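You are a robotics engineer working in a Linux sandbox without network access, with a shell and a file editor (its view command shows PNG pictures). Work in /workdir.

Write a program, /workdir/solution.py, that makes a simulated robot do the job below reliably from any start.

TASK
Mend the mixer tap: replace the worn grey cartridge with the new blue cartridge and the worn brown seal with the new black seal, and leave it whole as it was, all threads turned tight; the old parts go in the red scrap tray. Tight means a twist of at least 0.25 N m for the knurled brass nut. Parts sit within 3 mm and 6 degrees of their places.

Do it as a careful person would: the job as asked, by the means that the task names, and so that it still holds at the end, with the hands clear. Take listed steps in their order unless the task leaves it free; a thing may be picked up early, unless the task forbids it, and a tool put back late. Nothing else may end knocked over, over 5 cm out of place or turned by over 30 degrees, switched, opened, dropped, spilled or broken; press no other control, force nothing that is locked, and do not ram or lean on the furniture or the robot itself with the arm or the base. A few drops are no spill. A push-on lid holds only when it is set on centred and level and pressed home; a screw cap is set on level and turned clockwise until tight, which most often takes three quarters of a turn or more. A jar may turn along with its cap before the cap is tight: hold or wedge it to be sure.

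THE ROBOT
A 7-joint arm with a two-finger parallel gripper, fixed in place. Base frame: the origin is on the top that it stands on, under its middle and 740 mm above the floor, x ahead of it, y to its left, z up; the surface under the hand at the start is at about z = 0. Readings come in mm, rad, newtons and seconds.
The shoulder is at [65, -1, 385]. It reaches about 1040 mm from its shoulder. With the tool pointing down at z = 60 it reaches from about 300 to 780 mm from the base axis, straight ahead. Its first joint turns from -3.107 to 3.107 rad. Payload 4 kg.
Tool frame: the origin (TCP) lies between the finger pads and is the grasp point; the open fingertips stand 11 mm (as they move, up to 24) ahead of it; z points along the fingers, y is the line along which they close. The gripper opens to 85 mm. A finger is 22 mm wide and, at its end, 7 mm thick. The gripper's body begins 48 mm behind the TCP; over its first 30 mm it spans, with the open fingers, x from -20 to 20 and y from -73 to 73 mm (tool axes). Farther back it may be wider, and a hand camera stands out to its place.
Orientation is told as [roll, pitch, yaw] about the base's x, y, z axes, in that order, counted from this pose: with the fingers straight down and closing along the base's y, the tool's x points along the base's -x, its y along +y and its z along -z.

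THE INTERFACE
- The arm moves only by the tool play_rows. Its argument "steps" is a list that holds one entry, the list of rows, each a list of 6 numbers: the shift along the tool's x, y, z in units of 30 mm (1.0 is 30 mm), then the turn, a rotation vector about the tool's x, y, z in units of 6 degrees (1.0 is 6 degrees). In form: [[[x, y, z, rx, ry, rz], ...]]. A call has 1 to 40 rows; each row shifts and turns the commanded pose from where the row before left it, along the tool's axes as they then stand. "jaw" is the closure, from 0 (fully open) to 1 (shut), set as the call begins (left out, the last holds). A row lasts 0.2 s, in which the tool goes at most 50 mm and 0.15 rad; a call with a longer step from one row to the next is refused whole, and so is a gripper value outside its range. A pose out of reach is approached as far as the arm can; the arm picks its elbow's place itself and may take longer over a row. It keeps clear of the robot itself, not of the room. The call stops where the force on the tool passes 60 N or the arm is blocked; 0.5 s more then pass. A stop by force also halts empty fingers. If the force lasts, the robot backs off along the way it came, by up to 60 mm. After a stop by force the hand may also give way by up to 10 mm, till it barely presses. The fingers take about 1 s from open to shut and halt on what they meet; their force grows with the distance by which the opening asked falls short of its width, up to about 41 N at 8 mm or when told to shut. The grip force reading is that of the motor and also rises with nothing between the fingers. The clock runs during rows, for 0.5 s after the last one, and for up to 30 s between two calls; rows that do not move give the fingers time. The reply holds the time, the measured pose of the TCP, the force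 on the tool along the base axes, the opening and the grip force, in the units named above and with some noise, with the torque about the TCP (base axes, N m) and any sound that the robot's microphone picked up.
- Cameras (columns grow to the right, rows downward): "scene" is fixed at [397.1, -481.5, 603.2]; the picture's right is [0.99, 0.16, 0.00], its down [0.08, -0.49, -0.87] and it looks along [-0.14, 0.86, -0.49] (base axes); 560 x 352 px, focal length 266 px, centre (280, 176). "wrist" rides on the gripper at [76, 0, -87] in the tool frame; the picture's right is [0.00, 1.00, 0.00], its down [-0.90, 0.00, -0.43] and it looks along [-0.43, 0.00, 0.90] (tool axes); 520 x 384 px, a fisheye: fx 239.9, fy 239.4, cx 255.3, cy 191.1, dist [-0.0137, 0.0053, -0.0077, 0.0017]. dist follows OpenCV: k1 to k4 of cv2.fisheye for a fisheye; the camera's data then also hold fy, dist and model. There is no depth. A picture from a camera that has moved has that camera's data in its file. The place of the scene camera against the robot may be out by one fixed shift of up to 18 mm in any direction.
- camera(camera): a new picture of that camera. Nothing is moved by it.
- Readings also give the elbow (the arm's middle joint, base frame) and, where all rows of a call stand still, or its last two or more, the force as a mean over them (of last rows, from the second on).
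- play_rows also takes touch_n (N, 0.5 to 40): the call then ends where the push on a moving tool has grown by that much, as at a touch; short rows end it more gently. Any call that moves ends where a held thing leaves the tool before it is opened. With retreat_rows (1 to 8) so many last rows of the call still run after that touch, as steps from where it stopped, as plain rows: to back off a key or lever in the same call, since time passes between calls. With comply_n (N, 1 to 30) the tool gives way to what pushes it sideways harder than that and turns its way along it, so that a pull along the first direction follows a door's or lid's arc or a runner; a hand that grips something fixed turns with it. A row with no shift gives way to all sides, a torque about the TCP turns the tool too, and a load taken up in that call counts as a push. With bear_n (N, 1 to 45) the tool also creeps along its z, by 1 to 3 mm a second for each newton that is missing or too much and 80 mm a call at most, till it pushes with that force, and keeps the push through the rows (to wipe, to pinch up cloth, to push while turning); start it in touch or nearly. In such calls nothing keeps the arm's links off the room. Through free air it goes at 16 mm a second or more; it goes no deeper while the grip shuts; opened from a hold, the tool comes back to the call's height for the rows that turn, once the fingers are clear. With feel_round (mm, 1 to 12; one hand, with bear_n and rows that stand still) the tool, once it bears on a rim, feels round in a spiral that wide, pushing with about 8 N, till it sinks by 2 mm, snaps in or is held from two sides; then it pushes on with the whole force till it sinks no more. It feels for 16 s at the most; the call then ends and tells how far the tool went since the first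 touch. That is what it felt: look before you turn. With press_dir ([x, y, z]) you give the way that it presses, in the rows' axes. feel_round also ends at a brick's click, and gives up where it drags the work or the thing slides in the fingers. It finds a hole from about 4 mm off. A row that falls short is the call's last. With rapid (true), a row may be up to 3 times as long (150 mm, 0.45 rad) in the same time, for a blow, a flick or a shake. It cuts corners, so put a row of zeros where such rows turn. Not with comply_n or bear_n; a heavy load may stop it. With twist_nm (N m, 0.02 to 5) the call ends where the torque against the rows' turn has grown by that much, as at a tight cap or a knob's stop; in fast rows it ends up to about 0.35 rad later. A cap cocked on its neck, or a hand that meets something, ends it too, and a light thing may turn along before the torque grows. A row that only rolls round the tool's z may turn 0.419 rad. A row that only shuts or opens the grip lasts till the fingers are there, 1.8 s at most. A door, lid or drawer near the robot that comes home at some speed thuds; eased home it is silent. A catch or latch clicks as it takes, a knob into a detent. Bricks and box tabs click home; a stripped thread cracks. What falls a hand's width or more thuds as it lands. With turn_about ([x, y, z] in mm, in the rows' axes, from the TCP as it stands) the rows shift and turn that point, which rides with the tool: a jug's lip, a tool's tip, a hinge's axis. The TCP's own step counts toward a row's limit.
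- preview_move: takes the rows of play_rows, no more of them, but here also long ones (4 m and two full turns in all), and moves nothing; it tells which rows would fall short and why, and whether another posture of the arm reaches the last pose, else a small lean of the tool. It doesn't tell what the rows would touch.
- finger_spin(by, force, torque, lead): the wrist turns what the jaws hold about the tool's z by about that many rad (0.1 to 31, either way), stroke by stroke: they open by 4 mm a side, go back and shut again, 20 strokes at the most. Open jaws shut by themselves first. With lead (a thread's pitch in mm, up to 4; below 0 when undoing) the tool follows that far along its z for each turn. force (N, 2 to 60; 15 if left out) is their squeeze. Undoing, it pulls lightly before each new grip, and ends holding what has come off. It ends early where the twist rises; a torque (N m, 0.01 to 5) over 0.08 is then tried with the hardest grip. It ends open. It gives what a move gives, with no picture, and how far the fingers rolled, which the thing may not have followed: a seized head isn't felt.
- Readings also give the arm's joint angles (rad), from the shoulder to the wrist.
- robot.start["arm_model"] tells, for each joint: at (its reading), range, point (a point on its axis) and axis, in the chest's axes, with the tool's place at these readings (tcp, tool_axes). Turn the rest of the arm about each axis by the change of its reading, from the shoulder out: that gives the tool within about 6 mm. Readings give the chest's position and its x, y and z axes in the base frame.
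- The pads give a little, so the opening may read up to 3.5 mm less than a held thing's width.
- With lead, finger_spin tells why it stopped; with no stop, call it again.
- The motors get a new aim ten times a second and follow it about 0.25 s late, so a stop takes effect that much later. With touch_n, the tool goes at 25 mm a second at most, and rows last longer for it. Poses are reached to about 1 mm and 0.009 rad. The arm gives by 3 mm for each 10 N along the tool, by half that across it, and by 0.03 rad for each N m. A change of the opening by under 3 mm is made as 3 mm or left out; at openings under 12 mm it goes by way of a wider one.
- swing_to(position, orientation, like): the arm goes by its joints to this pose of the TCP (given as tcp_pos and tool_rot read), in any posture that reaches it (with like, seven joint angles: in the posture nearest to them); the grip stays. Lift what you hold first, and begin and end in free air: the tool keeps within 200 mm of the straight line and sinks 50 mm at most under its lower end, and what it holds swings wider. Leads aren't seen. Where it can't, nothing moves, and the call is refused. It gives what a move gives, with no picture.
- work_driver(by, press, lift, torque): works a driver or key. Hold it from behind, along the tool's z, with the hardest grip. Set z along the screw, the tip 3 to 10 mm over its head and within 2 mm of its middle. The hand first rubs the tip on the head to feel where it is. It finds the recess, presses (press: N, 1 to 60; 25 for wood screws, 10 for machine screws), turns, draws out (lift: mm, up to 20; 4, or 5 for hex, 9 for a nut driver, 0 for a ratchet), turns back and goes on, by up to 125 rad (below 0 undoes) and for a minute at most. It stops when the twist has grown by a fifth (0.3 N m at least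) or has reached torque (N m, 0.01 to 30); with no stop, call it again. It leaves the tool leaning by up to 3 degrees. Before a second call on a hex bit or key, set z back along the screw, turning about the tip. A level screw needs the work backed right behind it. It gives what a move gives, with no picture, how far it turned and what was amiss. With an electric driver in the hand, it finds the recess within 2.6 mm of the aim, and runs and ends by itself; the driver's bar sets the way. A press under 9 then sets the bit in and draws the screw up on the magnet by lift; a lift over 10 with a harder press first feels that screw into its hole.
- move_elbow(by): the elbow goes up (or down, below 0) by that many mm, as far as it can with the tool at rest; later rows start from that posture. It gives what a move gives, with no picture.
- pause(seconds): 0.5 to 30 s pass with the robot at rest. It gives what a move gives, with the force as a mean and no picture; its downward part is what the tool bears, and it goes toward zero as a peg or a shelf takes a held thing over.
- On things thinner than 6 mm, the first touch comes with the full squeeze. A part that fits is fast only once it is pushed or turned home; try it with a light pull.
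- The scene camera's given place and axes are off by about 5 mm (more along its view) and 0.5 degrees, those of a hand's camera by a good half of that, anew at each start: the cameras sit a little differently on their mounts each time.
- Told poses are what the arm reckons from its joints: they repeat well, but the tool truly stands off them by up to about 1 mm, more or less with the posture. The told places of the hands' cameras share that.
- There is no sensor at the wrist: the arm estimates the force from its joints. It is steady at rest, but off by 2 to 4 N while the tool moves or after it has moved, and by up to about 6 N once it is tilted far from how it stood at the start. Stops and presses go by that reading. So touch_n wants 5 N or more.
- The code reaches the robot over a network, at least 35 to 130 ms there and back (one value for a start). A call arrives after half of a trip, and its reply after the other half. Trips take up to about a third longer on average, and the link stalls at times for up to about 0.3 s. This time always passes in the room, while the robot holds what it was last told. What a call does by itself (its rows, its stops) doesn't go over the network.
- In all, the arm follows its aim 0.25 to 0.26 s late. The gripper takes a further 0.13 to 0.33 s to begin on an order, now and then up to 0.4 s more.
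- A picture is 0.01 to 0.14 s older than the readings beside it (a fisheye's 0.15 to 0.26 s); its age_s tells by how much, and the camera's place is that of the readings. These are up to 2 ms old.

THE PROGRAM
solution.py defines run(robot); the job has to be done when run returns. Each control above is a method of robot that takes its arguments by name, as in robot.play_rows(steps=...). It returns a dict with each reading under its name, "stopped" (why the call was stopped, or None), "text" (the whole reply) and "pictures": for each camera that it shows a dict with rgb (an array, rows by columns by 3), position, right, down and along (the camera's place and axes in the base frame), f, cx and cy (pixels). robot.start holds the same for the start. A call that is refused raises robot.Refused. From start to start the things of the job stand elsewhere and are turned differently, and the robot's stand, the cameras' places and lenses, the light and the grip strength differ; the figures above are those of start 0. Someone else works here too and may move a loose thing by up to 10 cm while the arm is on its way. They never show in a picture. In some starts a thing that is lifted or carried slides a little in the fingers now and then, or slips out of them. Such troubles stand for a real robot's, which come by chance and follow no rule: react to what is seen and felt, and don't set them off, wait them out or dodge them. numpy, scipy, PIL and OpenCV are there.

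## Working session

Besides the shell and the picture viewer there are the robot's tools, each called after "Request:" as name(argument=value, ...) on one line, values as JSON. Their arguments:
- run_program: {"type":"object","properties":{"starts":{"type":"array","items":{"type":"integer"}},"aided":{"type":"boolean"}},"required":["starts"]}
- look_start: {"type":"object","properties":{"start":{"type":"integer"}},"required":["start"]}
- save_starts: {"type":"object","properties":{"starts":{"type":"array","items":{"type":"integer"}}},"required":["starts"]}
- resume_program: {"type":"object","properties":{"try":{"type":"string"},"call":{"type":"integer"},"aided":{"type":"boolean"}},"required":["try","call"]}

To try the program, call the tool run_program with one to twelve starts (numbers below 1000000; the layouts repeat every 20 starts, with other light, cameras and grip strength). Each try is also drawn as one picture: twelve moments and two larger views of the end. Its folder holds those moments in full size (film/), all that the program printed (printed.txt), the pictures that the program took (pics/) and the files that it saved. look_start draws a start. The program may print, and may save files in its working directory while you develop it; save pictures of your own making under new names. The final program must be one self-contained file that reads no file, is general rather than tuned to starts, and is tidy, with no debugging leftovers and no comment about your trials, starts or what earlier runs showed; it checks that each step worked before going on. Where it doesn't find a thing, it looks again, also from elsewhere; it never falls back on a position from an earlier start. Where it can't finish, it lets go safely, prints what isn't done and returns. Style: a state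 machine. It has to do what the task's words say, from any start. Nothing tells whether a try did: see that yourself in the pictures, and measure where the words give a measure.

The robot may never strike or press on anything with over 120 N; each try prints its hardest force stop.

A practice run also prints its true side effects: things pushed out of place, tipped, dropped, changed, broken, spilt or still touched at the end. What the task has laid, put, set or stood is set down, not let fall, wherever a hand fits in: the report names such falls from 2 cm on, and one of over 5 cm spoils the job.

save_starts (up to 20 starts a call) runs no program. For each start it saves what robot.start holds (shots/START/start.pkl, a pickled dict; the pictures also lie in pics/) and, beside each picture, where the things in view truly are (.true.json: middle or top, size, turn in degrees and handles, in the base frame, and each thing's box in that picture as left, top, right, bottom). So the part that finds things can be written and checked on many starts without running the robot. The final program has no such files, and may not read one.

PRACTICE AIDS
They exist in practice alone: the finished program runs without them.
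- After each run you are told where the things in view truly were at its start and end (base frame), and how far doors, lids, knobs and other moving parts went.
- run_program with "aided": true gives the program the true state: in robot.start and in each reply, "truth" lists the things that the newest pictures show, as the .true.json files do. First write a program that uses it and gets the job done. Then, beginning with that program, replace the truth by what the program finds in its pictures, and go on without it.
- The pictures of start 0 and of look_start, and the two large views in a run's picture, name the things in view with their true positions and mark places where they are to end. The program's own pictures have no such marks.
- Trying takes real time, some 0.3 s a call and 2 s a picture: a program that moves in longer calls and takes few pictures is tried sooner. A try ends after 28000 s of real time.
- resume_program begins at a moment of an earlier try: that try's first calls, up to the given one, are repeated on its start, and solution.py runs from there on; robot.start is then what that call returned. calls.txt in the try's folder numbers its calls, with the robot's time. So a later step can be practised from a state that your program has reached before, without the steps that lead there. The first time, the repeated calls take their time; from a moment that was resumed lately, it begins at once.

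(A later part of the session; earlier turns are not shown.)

Request:
run_program(starts=[4,9,10,11,12,13,14,15,16,17,18,19], aided=true)

```text
start 4: the program ran to its end; ended at 77 s after 53 calls; force stops 0; side effects: none; picture: runs/023_start4/film.png
truly, at the start (base frame, mm): new blue cartridge middle [610.0, 397.0, 40.0], turned -137.0 degrees; new black seal middle [652.0, 437.0, 8.0], turned -137.0 degrees; chrome shroud middle [526.0, 194.0, 87.0], turned -131.0 degrees; mixer handle middle [503.0, 215.0, 119.0], turned -131.0 degrees; red scrap tray top [386.0, 65.0, 4.0], turned -131.0 degrees
truly, at the end (base frame, mm): new blue cartridge middle [610.0, 397.0, 40.0], turned -137.0 degrees; new black seal middle [652.0, 437.0, 8.0], turned -137.0 degrees; chrome shroud middle [526.0, 194.0, 87.0], turned -131.0 degrees; mixer handle middle [619.0, 299.0, 13.0], turned -131.0 degrees; worn grey cartridge middle [526.0, 194.0, 89.0], turned -131.0 degrees; red scrap tray top [386.0, 65.0, 4.0], turned -131.0 degrees; spares tray middle [631.0, 418.0, 8.0], turned -137.0 degrees; tap leaflet middle [759.0, 108.0, 133.0], turned -142.0 degrees; red scrap tray middle [386.0, 65.0, 8.0], turned -131.0 degrees
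crash
left 14

start 9: the program ran to its end; ended at 82 s after 54 calls; force stops 0; side effects: none; picture: runs/023_start9/film.png
truly, at the start (base frame, mm): new blue cartridge middle [132.0, 354.0, 40.0], turned 9.0 degrees; new black seal middle [75.0, 345.0, 8.0], turned 9.0 degrees; chrome shroud middle [204.0, 538.0, 87.0], turned 42.0 degrees; mixer handle middle [226.0, 515.0, 119.0], turned 42.0 degrees; red scrap tray top [358.0, 651.0, 4.0], turned 42.0 degrees; basin mixer box middle [-333.0, 400.0, 30.0], turned 45.0 degrees; spares tray middle [102.0, 349.0, 8.0], turned 9.0 degrees; tap leaflet middle [69.0, 727.0, 133.0], turned 56.0 degrees
truly, at the end (base frame, mm): new blue cartridge middle [132.0, 354.0, 40.0], turned 9.0 degrees; new black seal middle [75.0, 345.0, 8.0], turned 9.0 degrees; chrome shroud middle [204.0, 538.0, 87.0], turned 42.0 degrees; mixer handle middle [103.0, 444.0, 13.0], turned 42.0 degrees; worn grey cartridge middle [204.0, 538.0, 89.0], turned 42.0 degrees; red scrap tray top [358.0, 651.0, 4.0], turned 42.0 degrees; spares tray middle [102.0, 349.0, 8.0], turned 9.0 degrees; tap leaflet middle [69.0, 727.0, 133.0], turned 56.0 degrees; red scrap tray middle [358.0, 651.0, 8.0], turned 42.0 degrees
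crash
left 14

start 10: the program ran to its end; ended at 85 s after 54 calls; force stops 0; side effects: none; picture: runs/023_start10/film.png
truly, at the start (base frame, mm): new blue cartridge middle [412.0, 22.0, 40.0], turned -19.0 degrees; new black seal middle [357.0, 41.0, 8.0], turned -19.0 degrees; chrome shroud middle [554.0, 164.0, 87.0], turned -6.0 degrees; mixer handle middle [551.0, 132.0, 119.0], turned -6.0 degrees; red scrap tray top [741.0, 124.0, 4.0], turned -6.0 degrees; spares tray middle [384.0, 32.0, 8.0], turned -19.0 degrees; red scrap tray middle [741.0, 124.0, 8.0], turned -6.0 degrees
truly, at the end (base frame, mm): new blue cartridge middle [412.0, 22.0, 40.0], turned -19.0 degrees; new black seal middle [357.0, 41.0, 8.0], turned -19.0 degrees; chrome shroud middle [554.0, 164.0, 87.0], turned -6.0 degrees; mixer handle middle [450.0, 134.0, 13.0], turned 54.0 degrees; worn grey cartridge middle [554.0, 164.0, 89.0], turned -6.0 degrees; red scrap tray top [741.0, 124.0, 4.0], turned -6.0 degrees; spares tray middle [384.0, 32.0, 8.0], turned -19.0 degrees; tap leaflet middle [543.0, 415.0, 133.0], turned -17.0 degrees; red scrap tray middle [741.0, 124.0, 8.0], turned -6.0 degrees
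crash
left 14

start 11: the program ran to its end; ended at 81 s after 54 calls; force stops 0; side effects: none; picture: runs/023_start11/film.png
truly, at the start (base frame, mm): new blue cartridge middle [397.0, 165.0, 40.0], turned 24.0 degrees; new black seal middle [344.0, 141.0, 8.0], turned 24.0 degrees; chrome shroud middle [522.0, 253.0, 87.0], turned 0.0 degrees; mixer handle middle [523.0, 222.0, 119.0], turned 0.0 degrees; red scrap tray top [713.0, 234.0, 4.0], turned 0.0 degrees; tap leaflet middle [431.0, 508.0, 133.0], turned 18.0 degrees; spares tray middle [370.0, 153.0, 8.0], turned 24.0 degrees
truly, at the end (base frame, mm): new blue cartridge middle [397.0, 165.0, 40.0], turned 24.0 degrees; new black seal middle [344.0, 141.0, 8.0], turned 24.0 degrees; chrome shroud middle [522.0, 253.0, 87.0], turned 0.0 degrees; mixer handle middle [403.0, 251.0, 13.0], turned 30.0 degrees; worn grey cartridge middle [522.0, 253.0, 89.0], turned 0.0 degrees; red scrap tray top [713.0, 234.0, 4.0], turned 0.0 degrees; spares tray middle [370.0, 153.0, 8.0], turned 24.0 degrees; tap leaflet middle [431.0, 508.0, 133.0], turned 18.0 degrees; red scrap tray middle [713.0, 234.0, 8.0], turned 0.0 degrees
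crash
left 14

start 12: the program ran to its end; ended at 79 s after 55 calls; force stops 0; side effects: none; picture: runs/023_start12/film.png
truly, at the start (base frame, mm): new blue cartridge middle [302.0, 248.0, 40.0], turned 27.0 degrees; new black seal middle [250.0, 222.0, 8.0], turned 27.0 degrees; chrome shroud middle [486.0, 328.0, 87.0], turned 5.0 degrees; mixer handle middle [489.0, 297.0, 119.0], turned 5.0 degrees; red scrap tray top [677.0, 326.0, 4.0], turned 5.0 degrees
truly, at the end (base frame, mm): new blue cartridge middle [302.0, 248.0, 40.0], turned 27.0 degrees; new black seal middle [250.0, 222.0, 8.0], turned 27.0 degrees; chrome shroud middle [486.0, 328.0, 87.0], turned 5.0 degrees; mixer handle middle [440.0, 182.0, 13.0], turned 65.0 degrees; red scrap tray top [677.0, 326.0, 4.0], turned 5.0 degrees; spares tray middle [275.0, 235.0, 8.0], turned 27.0 degrees; red scrap tray middle [677.0, 326.0, 8.0], turned 5.0 degrees; tap leaflet middle [390.0, 524.0, 133.0], turned -5.0 degrees
crash
left 14

start 13: the program ran to its end; ended at 84 s after 54 calls; force stops 0; side effects: none; picture: runs/023_start13/film.png
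truly, at the start (base frame, mm): new blue cartridge middle [406.0, 114.0, 40.0], turned -20.0 degrees; new black seal middle [351.0, 134.0, 8.0], turned -20.0 degrees; chrome shroud middle [502.0, 279.0, 87.0], turned 1.0 degrees; mixer handle middle [503.0, 248.0, 119.0], turned 1.0 degrees; red scrap tray top [692.0, 263.0, 4.0], turned 1.0 degrees; tap leaflet middle [430.0, 523.0, 133.0], turned -8.0 degrees; basin mixer box middle [6.0, 529.0, 30.0], turned 4.0 degrees
truly, at the end (base frame, mm): new blue cartridge middle [406.0, 114.0, 40.0], turned -20.0 degrees; new black seal middle [351.0, 134.0, 8.0], turned -20.0 degrees; chrome shroud middle [502.0, 279.0, 87.0], turned 1.0 degrees; mixer handle middle [382.0, 276.0, 13.0], turned 31.0 degrees; worn grey cartridge middle [502.0, 279.0, 89.0], turned 1.0 degrees; red scrap tray top [692.0, 263.0, 4.0], turned 1.0 degrees; spares tray middle [378.0, 124.0, 8.0], turned -20.0 degrees; tap leaflet middle [430.0, 523.0, 133.0], turned -8.0 degrees; red scrap tray middle [692.0, 263.0, 8.0], turned 1.0 degrees
crash
left 14

start 14: the program ran to its end; ended at 82 s after 56 calls; force stops 0; side effects: none; picture: runs/023_start14/film.png
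truly, at the start (base frame, mm): new blue cartridge middle [264.0, 291.0, 40.0], turned -9.0 degrees; new black seal middle [206.0, 300.0, 8.0], turned -9.0 degrees; chrome shroud middle [438.0, 278.0, 87.0], turned 6.0 degrees; mixer handle middle [441.0, 247.0, 119.0], turned 6.0 degrees; red scrap tray top [629.0, 278.0, 4.0], turned 6.0 degrees
truly, at the end (base frame, mm): new blue cartridge middle [264.0, 291.0, 40.0], turned -9.0 degrees; chrome shroud middle [438.0, 278.0, 87.0], turned 6.0 degrees; mixer handle middle [370.0, 150.0, 13.0], turned 66.0 degrees; worn grey cartridge middle [438.0, 278.0, 89.0], turned 6.0 degrees; red scrap tray top [629.0, 278.0, 4.0], turned 6.0 degrees; spares tray middle [234.0, 296.0, 8.0], turned -9.0 degrees; red scrap tray middle [629.0, 278.0, 8.0], turned 6.0 degrees; tap leaflet middle [526.0, 555.0, 133.0], turned 3.0 degrees
crash
left 14

start 15: the program ran to its end; ended at 75 s after 55 calls; force stops 0; side effects: none; picture: runs/023_start15/film.png
truly, at the start (base frame, mm): new blue cartridge middle [170.0, -235.0, 40.0], turned -69.0 degrees; new black seal middle [150.0, -181.0, 8.0], turned -69.0 degrees; chrome shroud middle [401.0, -294.0, 87.0], turned -51.0 degrees; mixer handle middle [376.0, -313.0, 119.0], turned -51.0 degrees; red scrap tray top [504.0, -454.0, 4.0], turned -51.0 degrees; spares tray middle [160.0, -207.0, 8.0], turned -69.0 degrees
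truly, at the end (base frame, mm): new blue cartridge middle [170.0, -235.0, 40.0], turned -69.0 degrees; new black seal middle [150.0, -181.0, 8.0], turned -69.0 degrees; chrome shroud middle [401.0, -294.0, 87.0], turned -51.0 degrees; mixer handle middle [306.0, -241.0, 13.0], turned 7.0 degrees; worn grey cartridge middle [401.0, -294.0, 89.0], turned -51.0 degrees; red scrap tray top [504.0, -454.0, 4.0], turned -51.0 degrees; spares tray middle [160.0, -207.0, 8.0], turned -69.0 degrees; tap leaflet middle [509.0, -138.0, 133.0], turned -55.0 degrees; red scrap tray middle [504.0, -454.0, 8.0], turned -51.0 degrees
crash
left 14

start 16: the program ran to its end; ended at 85 s after 55 calls; force stops 0; side effects: none; picture: runs/023_start16/film.png
truly, at the start (base frame, mm): new blue cartridge middle [401.0, -51.0, 40.0], turned -28.0 degrees; new black seal middle [350.0, -23.0, 8.0], turned -28.0 degrees; chrome shroud middle [562.0, -149.0, 87.0], turned -39.0 degrees; mixer handle middle [543.0, -173.0, 119.0], turned -39.0 degrees; red scrap tray top [698.0, -283.0, 4.0], turned -39.0 degrees; tap leaflet middle [784.0, -34.0, 133.0], turned -22.0 degrees; spares tray middle [375.0, -37.0, 8.0], turned -28.0 degrees
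truly, at the end (base frame, mm): new blue cartridge middle [401.0, -51.0, 40.0], turned -28.0 degrees; new black seal middle [350.0, -23.0, 8.0], turned -28.0 degrees; chrome shroud middle [562.0, -149.0, 87.0], turned -39.0 degrees; mixer handle middle [443.0, -235.0, 13.0], turned 52.0 degrees; worn grey cartridge middle [562.0, -149.0, 89.0], turned -39.0 degrees; red scrap tray top [698.0, -283.0, 4.0], turned -39.0 degrees; spares tray middle [375.0, -37.0, 8.0], turned -28.0 degrees; red scrap tray middle [698.0, -283.0, 8.0], turned -39.0 degrees; tap leaflet middle [784.0, -34.0, 133.0], turned -22.0 degrees
crash
left 14

start 17: the program ran to its end; ended at 80 s after 55 calls; force stops 0; side effects: none; picture: runs/023_start17/film.png
truly, at the start (base frame, mm): new blue cartridge middle [303.0, 183.0, 40.0], turned 2.0 degrees; new black seal middle [246.0, 181.0, 8.0], turned 2.0 degrees; chrome shroud middle [491.0, 217.0, 87.0], turned -4.0 degrees; mixer handle middle [489.0, 185.0, 119.0], turned -4.0 degrees; red scrap tray top [679.0, 184.0, 4.0], turned -4.0 degrees; red scrap tray middle [679.0, 184.0, 8.0], turned -4.0 degrees
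truly, at the end (base frame, mm): new blue cartridge middle [303.0, 183.0, 40.0], turned 2.0 degrees; new black seal middle [246.0, 181.0, 8.0], turned 2.0 degrees; chrome shroud middle [491.0, 217.0, 87.0], turned -4.0 degrees; mixer handle middle [421.0, 82.0, 13.0], turned 56.0 degrees; red scrap tray top [679.0, 184.0, 4.0], turned -4.0 degrees; spares tray middle [274.0, 182.0, 8.0], turned 2.0 degrees; red scrap tray middle [679.0, 184.0, 8.0], turned -4.0 degrees; tap leaflet middle [433.0, 444.0, 133.0], turned 17.0 degrees
crash
left 14

start 18: the program ran to its end; ended at 83 s after 54 calls; force stops 0; side effects: none; picture: runs/023_start18/film.png
truly, at the start (base frame, mm): new blue cartridge middle [352.0, 211.0, 40.0], turned 39.0 degrees; new black seal middle [307.0, 174.0, 8.0], turned 39.0 degrees; chrome shroud middle [526.0, 240.0, 87.0], turned 0.0 degrees; mixer handle middle [526.0, 209.0, 119.0], turned 0.0 degrees; red scrap tray top [716.0, 221.0, 4.0], turned 0.0 degrees; tap leaflet middle [436.0, 518.0, 133.0], turned -7.0 degrees; basin mixer box middle [36.0, 499.0, 30.0], turned 3.0 degrees; spares tray middle [329.0, 192.0, 8.0], turned 39.0 degrees
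truly, at the end (base frame, mm): new blue cartridge middle [352.0, 211.0, 40.0], turned 39.0 degrees; new black seal middle [307.0, 174.0, 8.0], turned 39.0 degrees; chrome shroud middle [526.0, 240.0, 87.0], turned 0.0 degrees; mixer handle middle [466.0, 99.0, 13.0], turned 60.0 degrees; red scrap tray top [716.0, 221.0, 4.0], turned 0.0 degrees; spares tray middle [329.0, 192.0, 8.0], turned 39.0 degrees; red scrap tray middle [716.0, 221.0, 8.0], turned 0.0 degrees; tap leaflet middle [436.0, 518.0, 133.0], turned -7.0 degrees
crash
left 14

start 19: the program ran to its end; ended at 84 s after 54 calls; force stops 0; side effects: none; picture: runs/023_start19/film.png
truly, at the start (base frame, mm): new blue cartridge middle [371.0, 67.0, 40.0], turned 1.0 degrees; new black seal middle [313.0, 66.0, 8.0], turned 1.0 degrees; chrome shroud middle [549.0, 80.0, 87.0], turned -7.0 degrees; mixer handle middle [545.0, 49.0, 119.0], turned -7.0 degrees; red scrap tray top [735.0, 37.0, 4.0], turned -7.0 degrees; tap leaflet middle [599.0, 319.0, 133.0], turned -7.0 degrees; spares tray middle [341.0, 67.0, 8.0], turned 1.0 degrees
truly, at the end (base frame, mm): new blue cartridge middle [371.0, 67.0, 40.0], turned 1.0 degrees; new black seal middle [313.0, 66.0, 8.0], turned 1.0 degrees; chrome shroud middle [549.0, 80.0, 87.0], turned -7.0 degrees; mixer handle middle [473.0, -52.0, 13.0], turned 53.0 degrees; red scrap tray top [735.0, 37.0, 4.0], turned -7.0 degrees; spares tray middle [341.0, 67.0, 8.0], turned 1.0 degrees; red scrap tray middle [735.0, 37.0, 8.0], turned -7.0 degrees; tap leaflet middle [599.0, 319.0, 133.0], turned -7.0 degrees
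crash
left 14
```

```bash
cd /workdir; tail -20 runs/023_start4/log.txt 2>/dev/null || ls; ls dev; wc -l dev/p_*.py
```

```text
  File "solution.py", line 1356, in locate
    self.views = bench.search(part, self.last_seen)
                 ~~~~~~~~~~~~^^^^^^^^^^^^^^^^^^^^^^
  File "solution.py", line 1187, in search
    for finding in findings():
                   ~~~~~~~~^^
  File "solution.py", line 1182, in findings
    yield self.examine(part, last_seen)
          ~~~~~~~~~~~~^^^^^^^^^^^^^^^^^
  File "solution.py", line 1693, in g
    t0 = time.process_time(); r = f(*a, **k); print(f'  {name}{short(a[args])} -> {short(r)} p{G["pic"]} {time.process_time() - t0:.1f}s'); return r
                                  ~^^^^^^^^^
  File "solution.py", line 1140, in examine
    views = [view.without(self.others(part)) for view in views]
                          ~~~~~~~~~~~^^^^^^
  File "solution.py", line 1112, in others
    screws = [(middle - 4, middle + 4) for middle in grid([-SCREW[0], SCREW[0]], [-SCREW[1], SCREW[1]], [6])]
                                                            ^^^^^
NameError: name 'SCREW' is not defined. Did you mean: 'SURE'?

aided1.py
aided2.py
base.py
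build.sh
c1.py
c2.py
cal.pkl
cal2.pkl
e1.py
e10.py
e11.py
e12.py
e13.py
e2.py
e3.py
e4.py
e5.py
e6.py
e7.py
e8.py
e9.py
ed.py
fallen.pkl
final.py
fr.py
hook_drop.py
lab.py
ov.py
p_arm.py
p_calib.py
p_chart.py
p_find.py
p_hand.py
p_head.py
p_repair.py
p_shape.py
p_things.py
p_view.py
parts0.py
s.py
shapes0.py
sim.py
t1.py
t10.py
t11.py
t12.py
t13.py
t14.py
t15.py
t16.py
t17.py
t2.py
t3.py
t4.py
t5.py
t6.py
t7.py
t8.py
t9.py
tools.py
u1.py
u2.py
u3.py
u4.py
v1.py
v2.py
vis0.py
wrap.py
  187 dev/p_arm.py
   60 dev/p_calib.py
  132 dev/p_chart.py
  119 dev/p_find.py
   30 dev/p_hand.py
  102 dev/p_head.py
  653 dev/p_repair.py
   92 dev/p_shape.py
   98 dev/p_things.py
  176 dev/p_view.py
 1649 total
```

```bash
cd /workdir/dev; cat p_head.py p_shape.py p_things.py p_hand.py
```

```text
"""Mend the mixer tap: change its cartridge and seal and put it together again.

The program is a state machine (class Repair). All lengths are in mm and all angles in rad. A pose
is a 4 x 4 matrix in the base frame. A part's own frame has its origin in the middle of its foot
and z along its axis; the tap's frame lies on the table, with the spout towards -y.
"""
import copy
import math
from dataclasses import dataclass, replace
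from functools import cache, cached_property
from itertools import islice, product

import cv2
import numpy as np
from scipy.ndimage import maximum_filter1d
from scipy.optimize import least_squares
from scipy.spatial.transform import Rotation

X, Y, Z = np.eye(3)


# ---------------------------------------------------------------- geometry

def wrap(angle):
    return (angle + math.pi) % math.tau - math.pi


def unit(vectors):
    return vectors / np.maximum(np.linalg.norm(vectors, axis=-1, keepdims=True), 1e-9)


def heading(vector):
    return math.atan2(vector[1], vector[0])


def level(angle):
    """The level unit vector with that heading."""
    return np.array([math.cos(angle), math.sin(angle), 0.0])


def turn(vector):
    return Rotation.from_rotvec(vector).as_matrix()


def angle_between(a, b):
    return math.atan2(np.linalg.norm(np.cross(a, b)), a @ b)


def turn_onto(a, b):
    """The rotation vector of the shortest turn from direction a to direction b."""
    return unit(np.cross(a, b)) * angle_between(a, b)


def apart(a, b):
    """The level distance between two points."""
    return math.hypot(a[0] - b[0], a[1] - b[1])


def frame(position=(0, 0, 0), rotation=np.eye(3)):
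    pose = np.eye(4)
    pose[:3, :3], pose[:3, 3] = rotation, position
    return pose


def shifted(pose, shift):
    return frame(pose[:3, 3] + shift, pose[:3, :3])


def apply(pose, points):
    return np.asarray(points, float) @ pose[:3, :3].T + pose[:3, 3]


def relative(base, pose):
    """The pose in the frame of base."""
    return np.linalg.solve(base, pose)


def turned(pose, rotation, pivot):
    return frame(pivot + rotation @ (pose[:3, 3] - pivot), rotation @ pose[:3, :3])


def tilt_of(pose):
    return angle_between(pose[:3, 2], Z)


def grid(*axes):
    return np.stack(np.meshgrid(*axes, indexing="ij"), -1).reshape(-1, len(axes)).astype(float)


def spread(low, high, step):
    """Evenly spaced values from low to high, both included."""
    return np.linspace(low, high, max(1, math.ceil((high - low) / step)) + 1)


def even_steps(total, step):
    return np.diff(spread(0, abs(total), step)) * np.sign(total)


def clouds(pose, boxes):
    """For each of the boxes (two corners, in the pose's frame), points all through it."""
    return [apply(pose, grid(*(spread(a, b, 10) for a, b in zip(*box)))) for box in boxes]


# ---------------------------------------------------------------- shapes

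class Shape:
    """A solid made of tubes about z (bore radius, radius, bottom, top) and of boxes (two corners).

    rims lists the circles (radius, height) that show as edges, where the tubes' own do not fit.
    The sides of a shiny shape mirror the table and so do not show its colour.
    """

    def __init__(self, tubes=(), boxes=(), rims=None, shiny=False, step=2.5):
        self.tubes, self.shiny, self.step, self.screens = tubes, shiny, step, ()
        self.boxes = [np.array(box, float) for box in boxes]
        if rims is None:
            rims = sorted({(r, z) for tube in tubes for r in tube[:2] if r for z in tube[2:]})
        edges, faces = [], []
        for radius, z in rims:
            out = self._round(radius, step)
            edges.append(np.hstack([radius * out + z * Z, np.cross(Z, out)]))
        for bore, radius, bottom, top in tubes:
            for r in spread(bore + 1.2, radius - 1.2, 2 * step):
                out = self._round(r, 2 * step)
                faces += [np.hstack([r * out + z * Z, 0 * out + side * Z])
                          for z, side in ((bottom, -1), (top, 1))]
            out = self._round(radius, 2 * step)
            faces += [np.hstack([radius * out + z * Z, out])
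                      for z in spread(bottom + 1.5, top - 1.5, 2 * step)]
        for low, high in self.boxes:
            for k, way in enumerate(np.eye(3)):
                inner = [spread(a + 1, b - 1, step * 2) for a, b in zip(low, high)]
                for end, side in ((low[k], -1), (high[k], 1)):
                    points = grid(*inner[:k], [end], *inner[k + 1:])
                    faces.append(np.hstack([points, 0 * points + side * way]))
                ends = list(zip(low, high))
                points = grid(*ends[:k], spread(low[k] + 1, high[k] - 1, step), *ends[k + 1:])
                edges.append(np.hstack([points, 0 * points + way]))
        self.edges, self.faces = np.vstack(edges), np.vstack(faces)
        self.hull = np.vstack([self.edges[:, :3], self.faces[:, :3]])
        self.height = self.hull[:, 2].max()

    @staticmethod
    def _round(radius, step):
        angles = spread(0, math.tau, step / radius)[:-1]
        return np.stack([np.cos(angles), np.sin(angles), 0 * angles], 1)

    @cached_property
    def skin(self):
        """Points all over it, close together."""
        return Shape(self.tubes, self.boxes, step=0.8).hull

    def contains(self, points, depth=0.25):
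        r, z = np.hypot(points[..., 0], points[..., 1]), points[..., 2]
        inside = np.zeros(r.shape, bool)
        for bore, radius, bottom, top in self.tubes:
            inside |= (r >= bore + depth * (bore > 0)) & (r < radius - depth) & (z > bottom) & (z < top)
        for low, high in self.boxes:
            inside |= ((points > low + depth) & (points < high - depth)).all(-1)
        return inside

    def screened(self, other, height):
        """The same shape, partly hidden by another one whose foot is at that height."""
        twin = copy.copy(self)
        twin.screens += ((other, height * Z),)
        return twin

    def in_sight(self, points, eye):
        rays = points + np.geomspace(0.8, 70, 22)[:, None, None] * unit(eye - points)
        hidden = self.contains(rays)
        for screen, foot in self.screens:
            hidden |= screen.contains(rays - foot)
        return ~hidden.any(0)

    def outline(self, eye):
        """The edge points, with their tangents, that are seen from eye (in the shape's frame)."""
        edges, distance = [self.edges], math.hypot(eye[0], eye[1])
        for _, radius, bottom, top in self.tubes:
            if distance > 2 * radius and top - bottom > 5:
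                for side in (-1, 1):
                    foot = radius * level(heading(eye) + side * math.acos(radius / distance))
                    edges.append([[*foot[:2], z, *Z] for z in spread(bottom + 1, top - 1, self.step)])
        edges = np.vstack(edges)
        sight = unit(eye - edges[:, :3])
        across = np.abs((sight * edges[:, 3:]).sum(1)) < 0.85
        return edges[across & self.in_sight(edges[:, :3], eye)]

    def surface(self, eye, up):
        """The points of the faces that show the shape's colour to the eye."""
        points, normals = self.faces[:, :3], self.faces[:, 3:]
        facing = (unit(eye - points) * normals).sum(1) > 0.3
        points = points[facing & ((normals @ up > 0.6) | (not self.shiny))]
        return points[self.in_sight(points, eye)]



# ---------------------------------------------------------------- the things of the job

@dataclass(eq=False)
class Thing:
    name: str
    shape: Shape
    colours: tuple
    symmetry: float = 0.0     # the least turn about its axis after which it is the same; 0 if round
    seat: float = 0.0         # the height of its foot in the tap
    waist: float = 0.0        # the height over its foot at which it is gripped
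    width: float = 0.0        # its diameter there
    pose: np.ndarray = None

    @cached_property
    def middle(self):
        return (self.shape.hull.min(0) + self.shape.hull.max(0)) / 2

    @cached_property
    def radius(self):
        return np.abs(self.shape.hull - self.middle).max()

    @property
    def flat(self):
        """It is a ring, the same either way up."""
        return self.shape.height < 10

    @property
    def levered(self):
        return self.symmetry > math.pi

    @property
    def place(self):
        return apply(self.pose, self.middle)

    def ups(self):
        """The directions in its frame that can point up when it rests: upright, on its side, over."""
        if self.levered:
            return [Z, unit(X + 0.14 * Y), unit(0.14 * Y - X), -Z]
        return [Z, Y] if self.flat else [Z, Y, -Z]

    def rests(self, upright_only):
        """The poses in which it can lie on a level top, with its middle over the origin."""
        step = 8 / self.radius
        for up in self.ups()[:1 if upright_only else None]:
            rotation = turn(math.pi * Y if up[2] < 0 else turn_onto(up, Z))
            span = self.symmetry if up[2] else math.pi if self.flat else math.tau
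            for angle in np.arange(0, span or step, step):
                pose = turn(angle * Z) @ rotation
                yield frame([*-(pose @ self.middle)[:2], -(self.shape.hull @ up).min()], pose)


PLATE = np.array([69.55, 59.68, 6.0])                            # the corner of the tap's plate
DOTS = np.array([[-3.45, -8.64, 25.8], [3.45, -8.64, 25.8]])     # red and blue, on the handle
STEM_TOP = 125.0
TRAY = np.array([75.0, 55.0, 16.0])
TRAY_FLOOR = 4.0


def make_tap():
    boxes = [(PLATE * [-1, -1, 0], PLATE), ((-13, -102, 42), (13, -24, 62))]
    body = Shape([(15.3, 25, 6, 68), (15.3, 19, 68, 83)], boxes, shiny=True, step=4)
    return Thing("tap", body, ("grey",), math.tau)


def walls(corner, width=4):
    """The four boxes that make the border of a top with that corner."""
    x, y, z = corner
    return [((-x, -y, 0), (x, width - y, z)), ((-x, y - width, 0), (x, y, z)),
            ((-x, -y, 0), (width - x, y, z)), ((x - width, -y, 0), (x, y, z))]


def make_tray(name, colour):
    boxes = [(TRAY * [-1, -1, 0], (*TRAY[:2], TRAY_FLOOR)), *walls(TRAY)]
    return Thing(name, Shape(boxes=boxes, step=5), (colour,), math.pi)


def make_parts():
    """The parts in the order in which they come off, then the two new ones."""
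    handle = Shape([(0, 20.8, 0, 21), (0, 19, 21, 25)], [((-9.65, -81.3, 19.5), (9.65, -19, 25))],
                   rims=[(20.8, 0), (20, 23.35)], shiny=True)
    shroud = Shape([(23.5, 25.55, 0, 32), (12.1, 23.3, 32, 36), (12.1, 20, 36, 38)],
                   rims=[(25.55, 0), (23.5, 0), (24.3, 33), (12.1, 38), (12.1, 35.5)], shiny=True)
    nut = Shape([(19.15, 22.5, 0, 32), (11.65, 22, 29, 32)],
                rims=[(22.5, 0), (19.15, 0), (22, 32), (11.65, 32), (11.65, 29)], shiny=True)
    ring = Shape([(11.45, 17.4, 0, 7)], shiny=True)
    seal = Shape([(11.35, 16.4, 0, 7)], rims=list(product((11.35, 16.4), (1.8, 7))))
    cartridge = Shape([(0, 15, 0, 30), (0, 10.8, 30, 54)],
                      [((-4.5, -4.5, 54), (4.5, 4.5, 72)), ((-18, -3, 21), (18, 3, 30))])
    return [Thing("handle", handle, ("grey", "black"), math.tau, 106.5, 11.5, 42),
            Thing("shroud", shroud, ("grey", "black"), 0, 68, 16, 51),
            Thing("nut", nut, ("brass",), 0, 69, 16, 45),
            Thing("pressure ring", ring, ("grey",), 0, 91, 3.5, 35),
            Thing("worn seal", seal, ("brown",), 0, 83, 4, 33),
            Thing("worn cartridge", cartridge, ("grey", "brown"), math.pi, 53, 43, 22),
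            Thing("new cartridge", cartridge, ("blue",), math.pi, 53, 43, 22),
            Thing("new seal", seal, ("black",), 0, 83, 4, 33)]


# ---------------------------------------------------------------- the hand

DOWN = np.diag([-1.0, 1.0, -1.0])      # the tool's axes with the fingers straight down, at yaw 0
WIDE_OPEN = 85.0


def fingertips(opening):
    """How far the fingertips stand ahead of the TCP; they swing on an arc as they close."""
    return 11.8 + 0.922 * (math.sqrt(57.1 ** 2 - (opening / 2 - 4.9) ** 2) - 43)


def finger_boxes(opening):
    """Pads, fingers, links and palm as boxes (two corners) in the tool's frame."""
    pad, tip = opening / 2, fingertips(opening)
    half = [((-11, pad, tip - 18), (11, pad + 8, tip)),
            ((-12, pad, tip - 42), (12, pad + 15, tip - 18)),
            ((-19, pad + 2, tip - 62), (19, pad + 31, tip - 42)),
            ((-20, 0, -80), (20, max(pad + 31, 60), -48))]
    return half + [((low[0], -high[1], low[2]), (high[0], -low[1], high[2])) for low, high in half]


@cache
def hand_points(opening):
    """Points all over the hand, its camera and the wrist, in the tool's frame."""
    fingers = Shape(boxes=finger_boxes(opening), step=4)
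    body = Shape([(0, 52, -350, -150)], [((-38, -62, -150), (38, 62, -80)),
                                         ((38, -24, -130), (100, 24, -72))], step=10)
    return np.vstack([fingers.hull, body.hull])
```

```bash
cd /workdir/dev; cat p_view.py p_calib.py p_find.py
```

```text
# ---------------------------------------------------------------- pictures

# log(red / green) and log(blue / green) under a light that makes the tap's plate white
HUES = {"green": (-0.26, -0.14), "grey": (0.0, -0.03), "red": (0.72, -0.07), "brown": (0.33, -0.2),
        "brass": (0.15, -0.9), "blue": (-0.3, 0.4)}


def sample(image, pixels):
    """The image's values at the given places (column, row); zero outside it."""
    shape, count = pixels.shape[:-1], pixels[..., 0].size
    places = np.zeros((-(-count // 1024) * 1024, 2), np.float32)
    places[:count] = pixels.reshape(-1, 2)
    values = cv2.remap(image, places.reshape(-1, 1024, 2), None, cv2.INTER_LINEAR)
    return values.reshape(len(places), *image.shape[2:])[:count].reshape(shape + image.shape[2:])


def blur(image, sigma):
    return cv2.GaussianBlur(image, (0, 0), sigma)


def white_of(picture):
    """The colour that white has in this camera's pictures, judged by the green table."""
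    rgb = picture["rgb"].reshape(-1, 3) + 1.0
    green = (rgb[:, 1] > 1.12 * rgb[:, 0]) & (rgb[:, 1] > rgb[:, 2]) & (rgb[:, 1] > 50)
    if green.mean() < 0.02:
        return np.percentile(rgb, 90, axis=0)
    return np.median(rgb[green], 0) / np.exp(np.insert(HUES["green"], 1, 0) - 0.3)


class View:
    """A picture and the place of its camera, corrected by the error of the camera's mount."""

    def __init__(self, picture, mount=np.zeros(6), white=np.ones(3)):
        self.rgb = (picture["rgb"] / white).astype(np.float32)
        self.told_eye = np.array(picture["position"], float)
        self.told_axes = np.array([picture["right"], picture["down"], picture["along"]], float)
        self.focus = np.array([picture["f"], picture.get("fy") or picture["f"]])
        self.centre = np.array([picture["cx"], picture["cy"]]) - 0.5
        self.fisheye = picture["dist"] if picture.get("model") == "fisheye" else None
        self.open = np.ones(self.rgb.shape[:2], np.float32)
        if self.fisheye is not None:
            lens = np.zeros(self.open.shape, np.uint8)
            lit = cv2.findNonZero((blur(picture["rgb"].max(2), 2) > 20).astype(np.uint8))
            cv2.fillConvexPoly(lens, cv2.convexHull(lit), 1)
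            self.open *= cv2.erode(lens, np.ones((11, 11)))
        self.remount(mount)

    def remount(self, mount):
        self.eye = self.told_eye + mount[:3] @ self.told_axes
        self.axes = turn(mount[3:]) @ self.told_axes

    def _stretch(self, angle):
        return 1 + sum(k * angle ** (2 * n + 2) for n, k in enumerate(self.fisheye))

    def project(self, points):
        d = (points - self.eye) @ self.axes.T
        if self.fisheye is None:
            return d[..., :2] / np.maximum(d[..., 2:], 1.0) * self.focus + self.centre
        r = np.maximum(np.hypot(d[..., 0], d[..., 1]), 1e-9)
        angle = np.minimum(np.arctan2(r, d[..., 2]), 1.5)
        return d[..., :2] * (angle * self._stretch(angle) / r)[..., None] * self.focus + self.centre

    def on_level(self, pixels, z):
        """Where the rays of these pixels meet the level z."""
        flat = (np.asarray(pixels, float) - self.centre) / self.focus
        r = angle = np.linalg.norm(flat, axis=-1, keepdims=True)
        if self.fisheye is None:
            angle = np.arctan(r)
        else:
            for _ in range(5):
                angle = r / self._stretch(angle)
        rays = np.concatenate([unit(flat) * np.sin(angle), np.cos(angle)], -1) @ self.axes
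        return self.eye + rays * (z - self.eye[2]) / np.minimum(rays[..., 2:], -1e-3)

    def without(self, clouds_of_points):
        """The view without those parts of the picture that the clouds take up."""
        view = copy.copy(self)
        view.open = self.open.copy()
        for derived in ("edges", "soft_edges", "colours"):
            vars(view).pop(derived, None)
        for points in clouds_of_points:
            hull = cv2.convexHull(np.round(self.project(points)).astype(np.int32))
            cv2.fillConvexPoly(view.open, hull, 0)
            cv2.polylines(view.open, [hull], True, 0, 3)
        return view

    @cached_property
    def edges(self):
        """Per pixel (cos 2a, sin 2a) of the edge's normal, about 1 long on any clear edge."""
        smooth = blur(np.sqrt(self.rgb + 0.02), 0.8)
        dx, dy = (cv2.Scharr(smooth, -1, k, 1 - k, scale=1 / 32) for k in (1, 0))
        xx, yy, xy = (dx * dx).mean(2), (dy * dy).mean(2), (dx * dy).mean(2)
        grain = np.median((xx + yy)[self.open > 0])
        scale = self.open / (cv2.dilate(xx + yy, np.ones((3, 3))) + 8 * grain + 4e-5)
        return np.dstack([(xx - yy) * scale, 2 * xy * scale])

    @cached_property
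    def soft_edges(self):
        return blur(self.edges, 1.3)

    @cached_property
    def colours(self):
        """Per pixel, the index of the nearest colour in HUES; -1 where nothing is seen."""
        light = np.log(blur(self.rgb, 0.7) + 0.02)
        hue = light[..., None, ::2] - light[..., None, 1:2]
        index = ((hue - list(HUES.values())) ** 2).sum(-1).argmin(-1)
        value = light.max(-1)
        dark = (value < -1.2) | (value < cv2.morphologyEx(value, cv2.MORPH_CLOSE, np.ones((9, 9))) - 0.55)
        index[dark & (index <= list(HUES).index("grey"))] = len(HUES)
        return np.where(self.open > 0, index, -1)

    def mask(self, *names):
        return np.isin(self.colours, [[*HUES, "black"].index(name) for name in names]).astype(np.float32)

    def trace(self, pose, outline):
        """The pixels of an outline and its normals in the picture."""
        points = apply(pose, outline[:, :3])
        pixels = self.project(points)
        along = unit(self.project(points + outline[:, 3:] @ pose[:3, :3].T * 0.3) - pixels)
        return pixels, along[:, ::-1] * [1, -1]

    @staticmethod
    def agreement(edges, pixels, normals):
        """How well the picture's edges at these pixels agree with the normals."""
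        nx, ny = normals[..., 0], normals[..., 1]
        values = sample(edges, pixels)
        return values[..., 0] * (nx * nx - ny * ny) + values[..., 1] * 2 * nx * ny

    def nearest_edges(self, pixels, normals, reach):
        """For each pixel the best edge along its normal, and the weight that it deserves."""
        steps = np.arange(-reach - 0.75, reach + 0.76, 0.25)
        profile = self.agreement(self.edges, pixels[:, None] + steps[:, None] * normals[:, None],
                                 normals[:, None])
        best = 3 + (profile * np.exp(-0.5 * (steps / reach) ** 2))[:, 3:-3].argmax(1)
        around = np.take_along_axis(profile, best[:, None] + np.arange(-3, 4), 1)
        weights = np.maximum(around - 0.5 * around[:, 3:4], 1e-6)
        offsets = steps[best] + weights @ np.arange(-3, 4) * 0.25 / weights.sum(1)
        return pixels + offsets[:, None] * normals, np.clip(around[:, 3] - 0.2, 0, 1)


def eye_in(pose, view):
    return pose[:3, :3].T @ (view.eye - pose[:3, 3])


def fit_outline(shape, views, pose_of, leeway, reaches=(3, 1.5, 1)):
    """The parameters for which the shape at pose_of(parameters) lies on the pictures' edges.

    They start at zero; leeway tells how far each of them may be expected to be off.
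    """
    values = np.zeros(len(leeway))
    for reach in reaches:
        pose, found = pose_of(values * leeway), []
        for view in views:
            outline = shape.outline(eye_in(pose, view))
            pixels, normals = view.trace(pose, outline)
            found.append((view, outline[:, :3], normals, *view.nearest_edges(pixels, normals, reach)))

        def misses(values):
            pose = pose_of(values * leeway)
            return np.concatenate([((view.project(apply(pose, points)) - edges) * normals).sum(1)
                                   * weights * 2 / reach
                                   for view, points, normals, edges, weights in found] + [values])

        values = least_squares(misses, values, loss="soft_l1", f_scale=0.7, max_nfev=8).x
    return values * leeway


def edge_scores(shape, views, pose):
    """The agreement of all the seen edge points of the shape with the pictures."""
    scores = []
    for view in views:
        pixels, normals = view.trace(pose, shape.outline(eye_in(pose, view)))
        scores.append(view.agreement(view.edges, pixels, normals)[sample(view.open, pixels) > 0.5])
    return np.concatenate(scores)



def find_dots(view, points, reach):
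    """The pixels of the handle's red and blue dots near the given points, and how clear they are."""
    pixels, strengths = [], []
    window = grid(*[np.arange(-reach, reach + 1)] * 2)
    for point, channel in zip(points, (0, 2)):
        places = np.round(view.project(point)) + window
        rgb = sample(view.rgb, places).reshape(2 * reach + 1, -1, 3)
        excess = blur(rgb[..., channel] - np.delete(rgb, channel, -1).mean(-1), 0.7)
        peak = np.unravel_index(blur(excess, 1.5).argmax(), excess.shape)
        top = max(excess[peak], 1e-3)
        labels = cv2.connectedComponents((excess > 0.4 * top).astype(np.uint8))[1]
        weights = ((labels == labels[peak]) * np.clip(excess / top - 0.4, 1e-6, 0.4)).ravel()
        pixels.append(weights @ places / weights.sum())
        strengths.append(top)
    return np.array(pixels), min(strengths)


def calibrate(views, tap, dots):
    """The error of the camera's mount and the tap's pose, from views of it from several sides.

    The plate's upper edges and the dots (in the tap's frame) serve as the target. The third result is
    the median miss of the dots in pixels.
    """
    rim = tap.shape.edges[np.abs(tap.shape.edges[:, 2] - PLATE[2]) < 0.1]
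    rim = rim[(np.abs(rim[:, :2]) > PLATE[:2] - 0.1).any(1) & (np.abs(rim[:, :2]) < PLATE[:2] - 8).any(1)]
    leeway = np.array([3, 3, 6, 0.006, 0.006, 0.006, 10, 10, 0.1] + [2] * 6)

    def unpack(values):
        values = values * leeway
        for view in views:
            view.remount(values[:6])
        pose = frame(tap.pose[:3, 3] + [*values[6:8], 0], turn(values[8] * Z) @ tap.pose[:3, :3])
        return pose, apply(pose, dots + values[9:].reshape(2, 3))

    values = np.zeros(len(leeway))
    for reach, loss in ((7, "soft_l1"), (4, "soft_l1"), (2, "cauchy"), (1.5, "cauchy")):
        (pose, points), found = unpack(values), []
        seen_dots = [find_dots(view, points, round(3 * reach) + 4)[0] for view in views]
        for view in views:
            pixels, normals = view.trace(pose, rim)
            edges, weights = view.nearest_edges(pixels, normals, reach)
            outwards = normals * np.sign(((pixels - view.project(pose[:3, 3])) * normals).sum(1))[:, None]
            weights *= sample(view.mask("green"), edges + 4 * outwards)
            weights *= sample(view.mask("grey"), edges - 3 * outwards)
            found.append((edges, normals, weights))

        def misses(values):
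            pose, points = unpack(values)
            parts = [values]
            for view, seen, (edges, normals, weights) in zip(views, seen_dots, found):
                parts.append(((view.project(apply(pose, rim[:, :3])) - edges) * normals).sum(1) * weights / 0.2)
                parts.append((view.project(points) - seen).ravel() / 0.12)
            return np.concatenate(parts)

        values = least_squares(misses, values, loss=loss, max_nfev=25).x
    pose, points = unpack(values)
    miss = np.median([np.abs(view.project(points) - seen) for view, seen in zip(views, seen_dots)])
    return values[:6] * leeway[:6], pose, miss

# ---------------------------------------------------------------- finding things

SLIDING = (2, 2, 0, 0, 0, 0.1)      # the leeway of a thing that lies on a known top


def correlate(image, pixels, weights, reach):
    """The weighted mean of the image at the pixels, for all their shifts of up to reach."""
    pixels = np.round(pixels).astype(int)
    low, size = pixels.min(0), np.ptp(pixels, axis=0) + 1
    template = np.zeros((size[1], size[0], weights.shape[1]), np.float32)
    np.add.at(template, tuple((pixels - low).T[::-1]), weights / len(pixels))
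    window = cv2.warpAffine(image, np.float32([[1, 0, reach - low[0]], [0, 1, reach - low[1]]]),
                            tuple(map(int, size + 2 * reach)), flags=cv2.INTER_NEAREST)
    return cv2.matchTemplate(window, template, cv2.TM_CCORR)


def slide_to_match(thing, view, colour, pose, reach):
    """The best score of the thing within reach of the pose, in a level shift, and that pose."""
    eye, middle = eye_in(pose, view), apply(pose, thing.middle)
    pixels, normals = view.trace(pose, thing.shape.outline(eye))
    faces = view.project(apply(pose, thing.shape.surface(eye, pose[2, :3])))
    if not len(faces):
        return 0.0, pose
    reach = math.ceil(reach * view.focus[0] / np.linalg.norm(eye))
    nx, ny = normals.T
    score = correlate(view.soft_edges, pixels, np.stack([nx * nx - ny * ny, 2 * nx * ny], 1), reach)
    score *= correlate(colour, faces, np.ones((len(faces), 1)), reach)
    shift = np.array(np.unravel_index(score.argmax(), score.shape)[::-1]) - reach
    return score.max(), shifted(pose, view.on_level(view.project(middle) + shift, middle[2]) - middle)


def refine(thing, views, pose, leeway, reaches=(3, 1.5, 1)):
    """Fit the pose to the edges; leeway is that of its shifts and turns along the base's axes."""
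    middle = apply(pose, thing.middle)

    def pose_of(values):
        return shifted(turned(pose, turn(values[3:]), middle), values[:3])

    return pose_of(fit_outline(thing.shape, views, pose_of, np.array(leeway, float), reaches))


def likeness(thing, views, pose):
    """How well the thing at that pose explains the pictures, by its edges and its colour."""
    edges = edge_scores(thing.shape, views, pose)
    coloured, seen = 0.0, 3.0
    for view in views:
        pixels = view.project(apply(pose, thing.shape.surface(eye_in(pose, view), pose[2, :3])))
        coloured += sample(view.mask(*thing.colours), pixels).sum()
        seen += sample(view.open, pixels).sum()
    score = edges.sum() / (len(edges) + 20) * coloured / seen
    if thing.name == "handle" and pose[2, 2] > 0.7:
        clearest = max(find_dots(view, apply(pose, DOTS), 4)[1] for view in views)
        score *= 1.3 if clearest > 0.1 else 0.5
    return score


def candidates(thing, view, spots, reach, upright_only=False):
    """The poses that match best near the spots, as (score, pose), the best first."""
    colour, rests = view.mask(*thing.colours), list(thing.rests(upright_only))
    found = [slide_to_match(thing, view, colour, shifted(rest, spot), reach)
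             for spot in spots for rest in rests]
    return sorted(found, key=lambda item: -item[0])


def distinct(thing, found, count, distance, angle=math.pi):
    """The first so many of the candidates that differ from all before them in place or tilt."""
    kept = []
    for score, pose in found:
        if len(kept) < count and all(
                apart(apply(pose, thing.middle), apply(other, thing.middle)) > distance
                or angle_between(pose[:3, 2], other[:3, 2]) > angle for _, other in kept):
            kept.append((score, pose))
    return kept


def likely_spots(thing, view):
    """The places on the table where the picture has a patch of the thing's size and colour."""
    cell, steps = 5, np.arange(-140, 141)
    points = view.eye * [1, 1, 0] + grid(steps * cell, steps * cell, [thing.middle[2] / 2])
    colour = sample(view.mask(*thing.colours), view.project(points)).reshape(len(steps), -1)
    patch = blur(colour, 0.6 * thing.radius / cell) - blur(colour, 1.2 * thing.radius / cell)
    peaks = (patch == cv2.dilate(patch, np.ones((7, 7)))) & (patch > 0.02)
    return points[peaks.ravel()][np.argsort(-patch[peaks])] * [1, 1, 0]


def identify(part, views, spots, reach, upright_only=False):
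    """The likeness and pose of the part near the spots, from two or more views."""
    best = (0.0, None)
    for view in views:
        for _, pose in distinct(part, candidates(part, view, spots, reach, upright_only), 5, 6, 0.5):
            pose = refine(part, views, pose, [4, 4, 4, 0.15, 0.15, 0.15], (6, 3, 2, 1))
            best = max(best, (likeness(part, views, pose), pose), key=lambda item: item[0])
    return best


def at_rest(part, views, pose, floor):
    """The pose made exact, if the part lies squarely on a top of that height; else as it is."""
    up = pose[2, :3]
    rests = part.ups() if part.levered else [Z, -Z, unit(up * [1, 1, 0])]
    rest = min(rests, key=lambda way: angle_between(way, up))
    square = turned(pose, turn(turn_onto(pose[:3, :3] @ rest, Z)), apply(pose, part.middle))
    gap = apply(square, part.shape.hull)[:, 2].min() - floor
    if angle_between(rest, up) > 0.25 or abs(gap) > 4:
        return pose
    square = refine(part, views, shifted(square, -gap * Z), SLIDING)
    return square if likeness(part, views, square) > 0.85 * likeness(part, views, pose) else pose


def fit_in_hand(part, view, tool, held, opening):
    """The part's shift along the tool's x and y and its turn about its axis, against held."""
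    waist = apply(held, part.waist * Z)
    squashed = np.diag([1, min(1, (opening + 1) / part.width), 1])

    def pose_of(values):
        return tool @ shifted(turned(held, squashed @ turn(values[2] * held[:3, 2]), waist), [*values[:2], 0])

    values = fit_outline(part.shape, [view], pose_of, np.array([3, 1, 0.1 * (part.symmetry > 0)]), (7, 4, 2, 1.2))
    return values, likeness(part, [view], pose_of(values))
```

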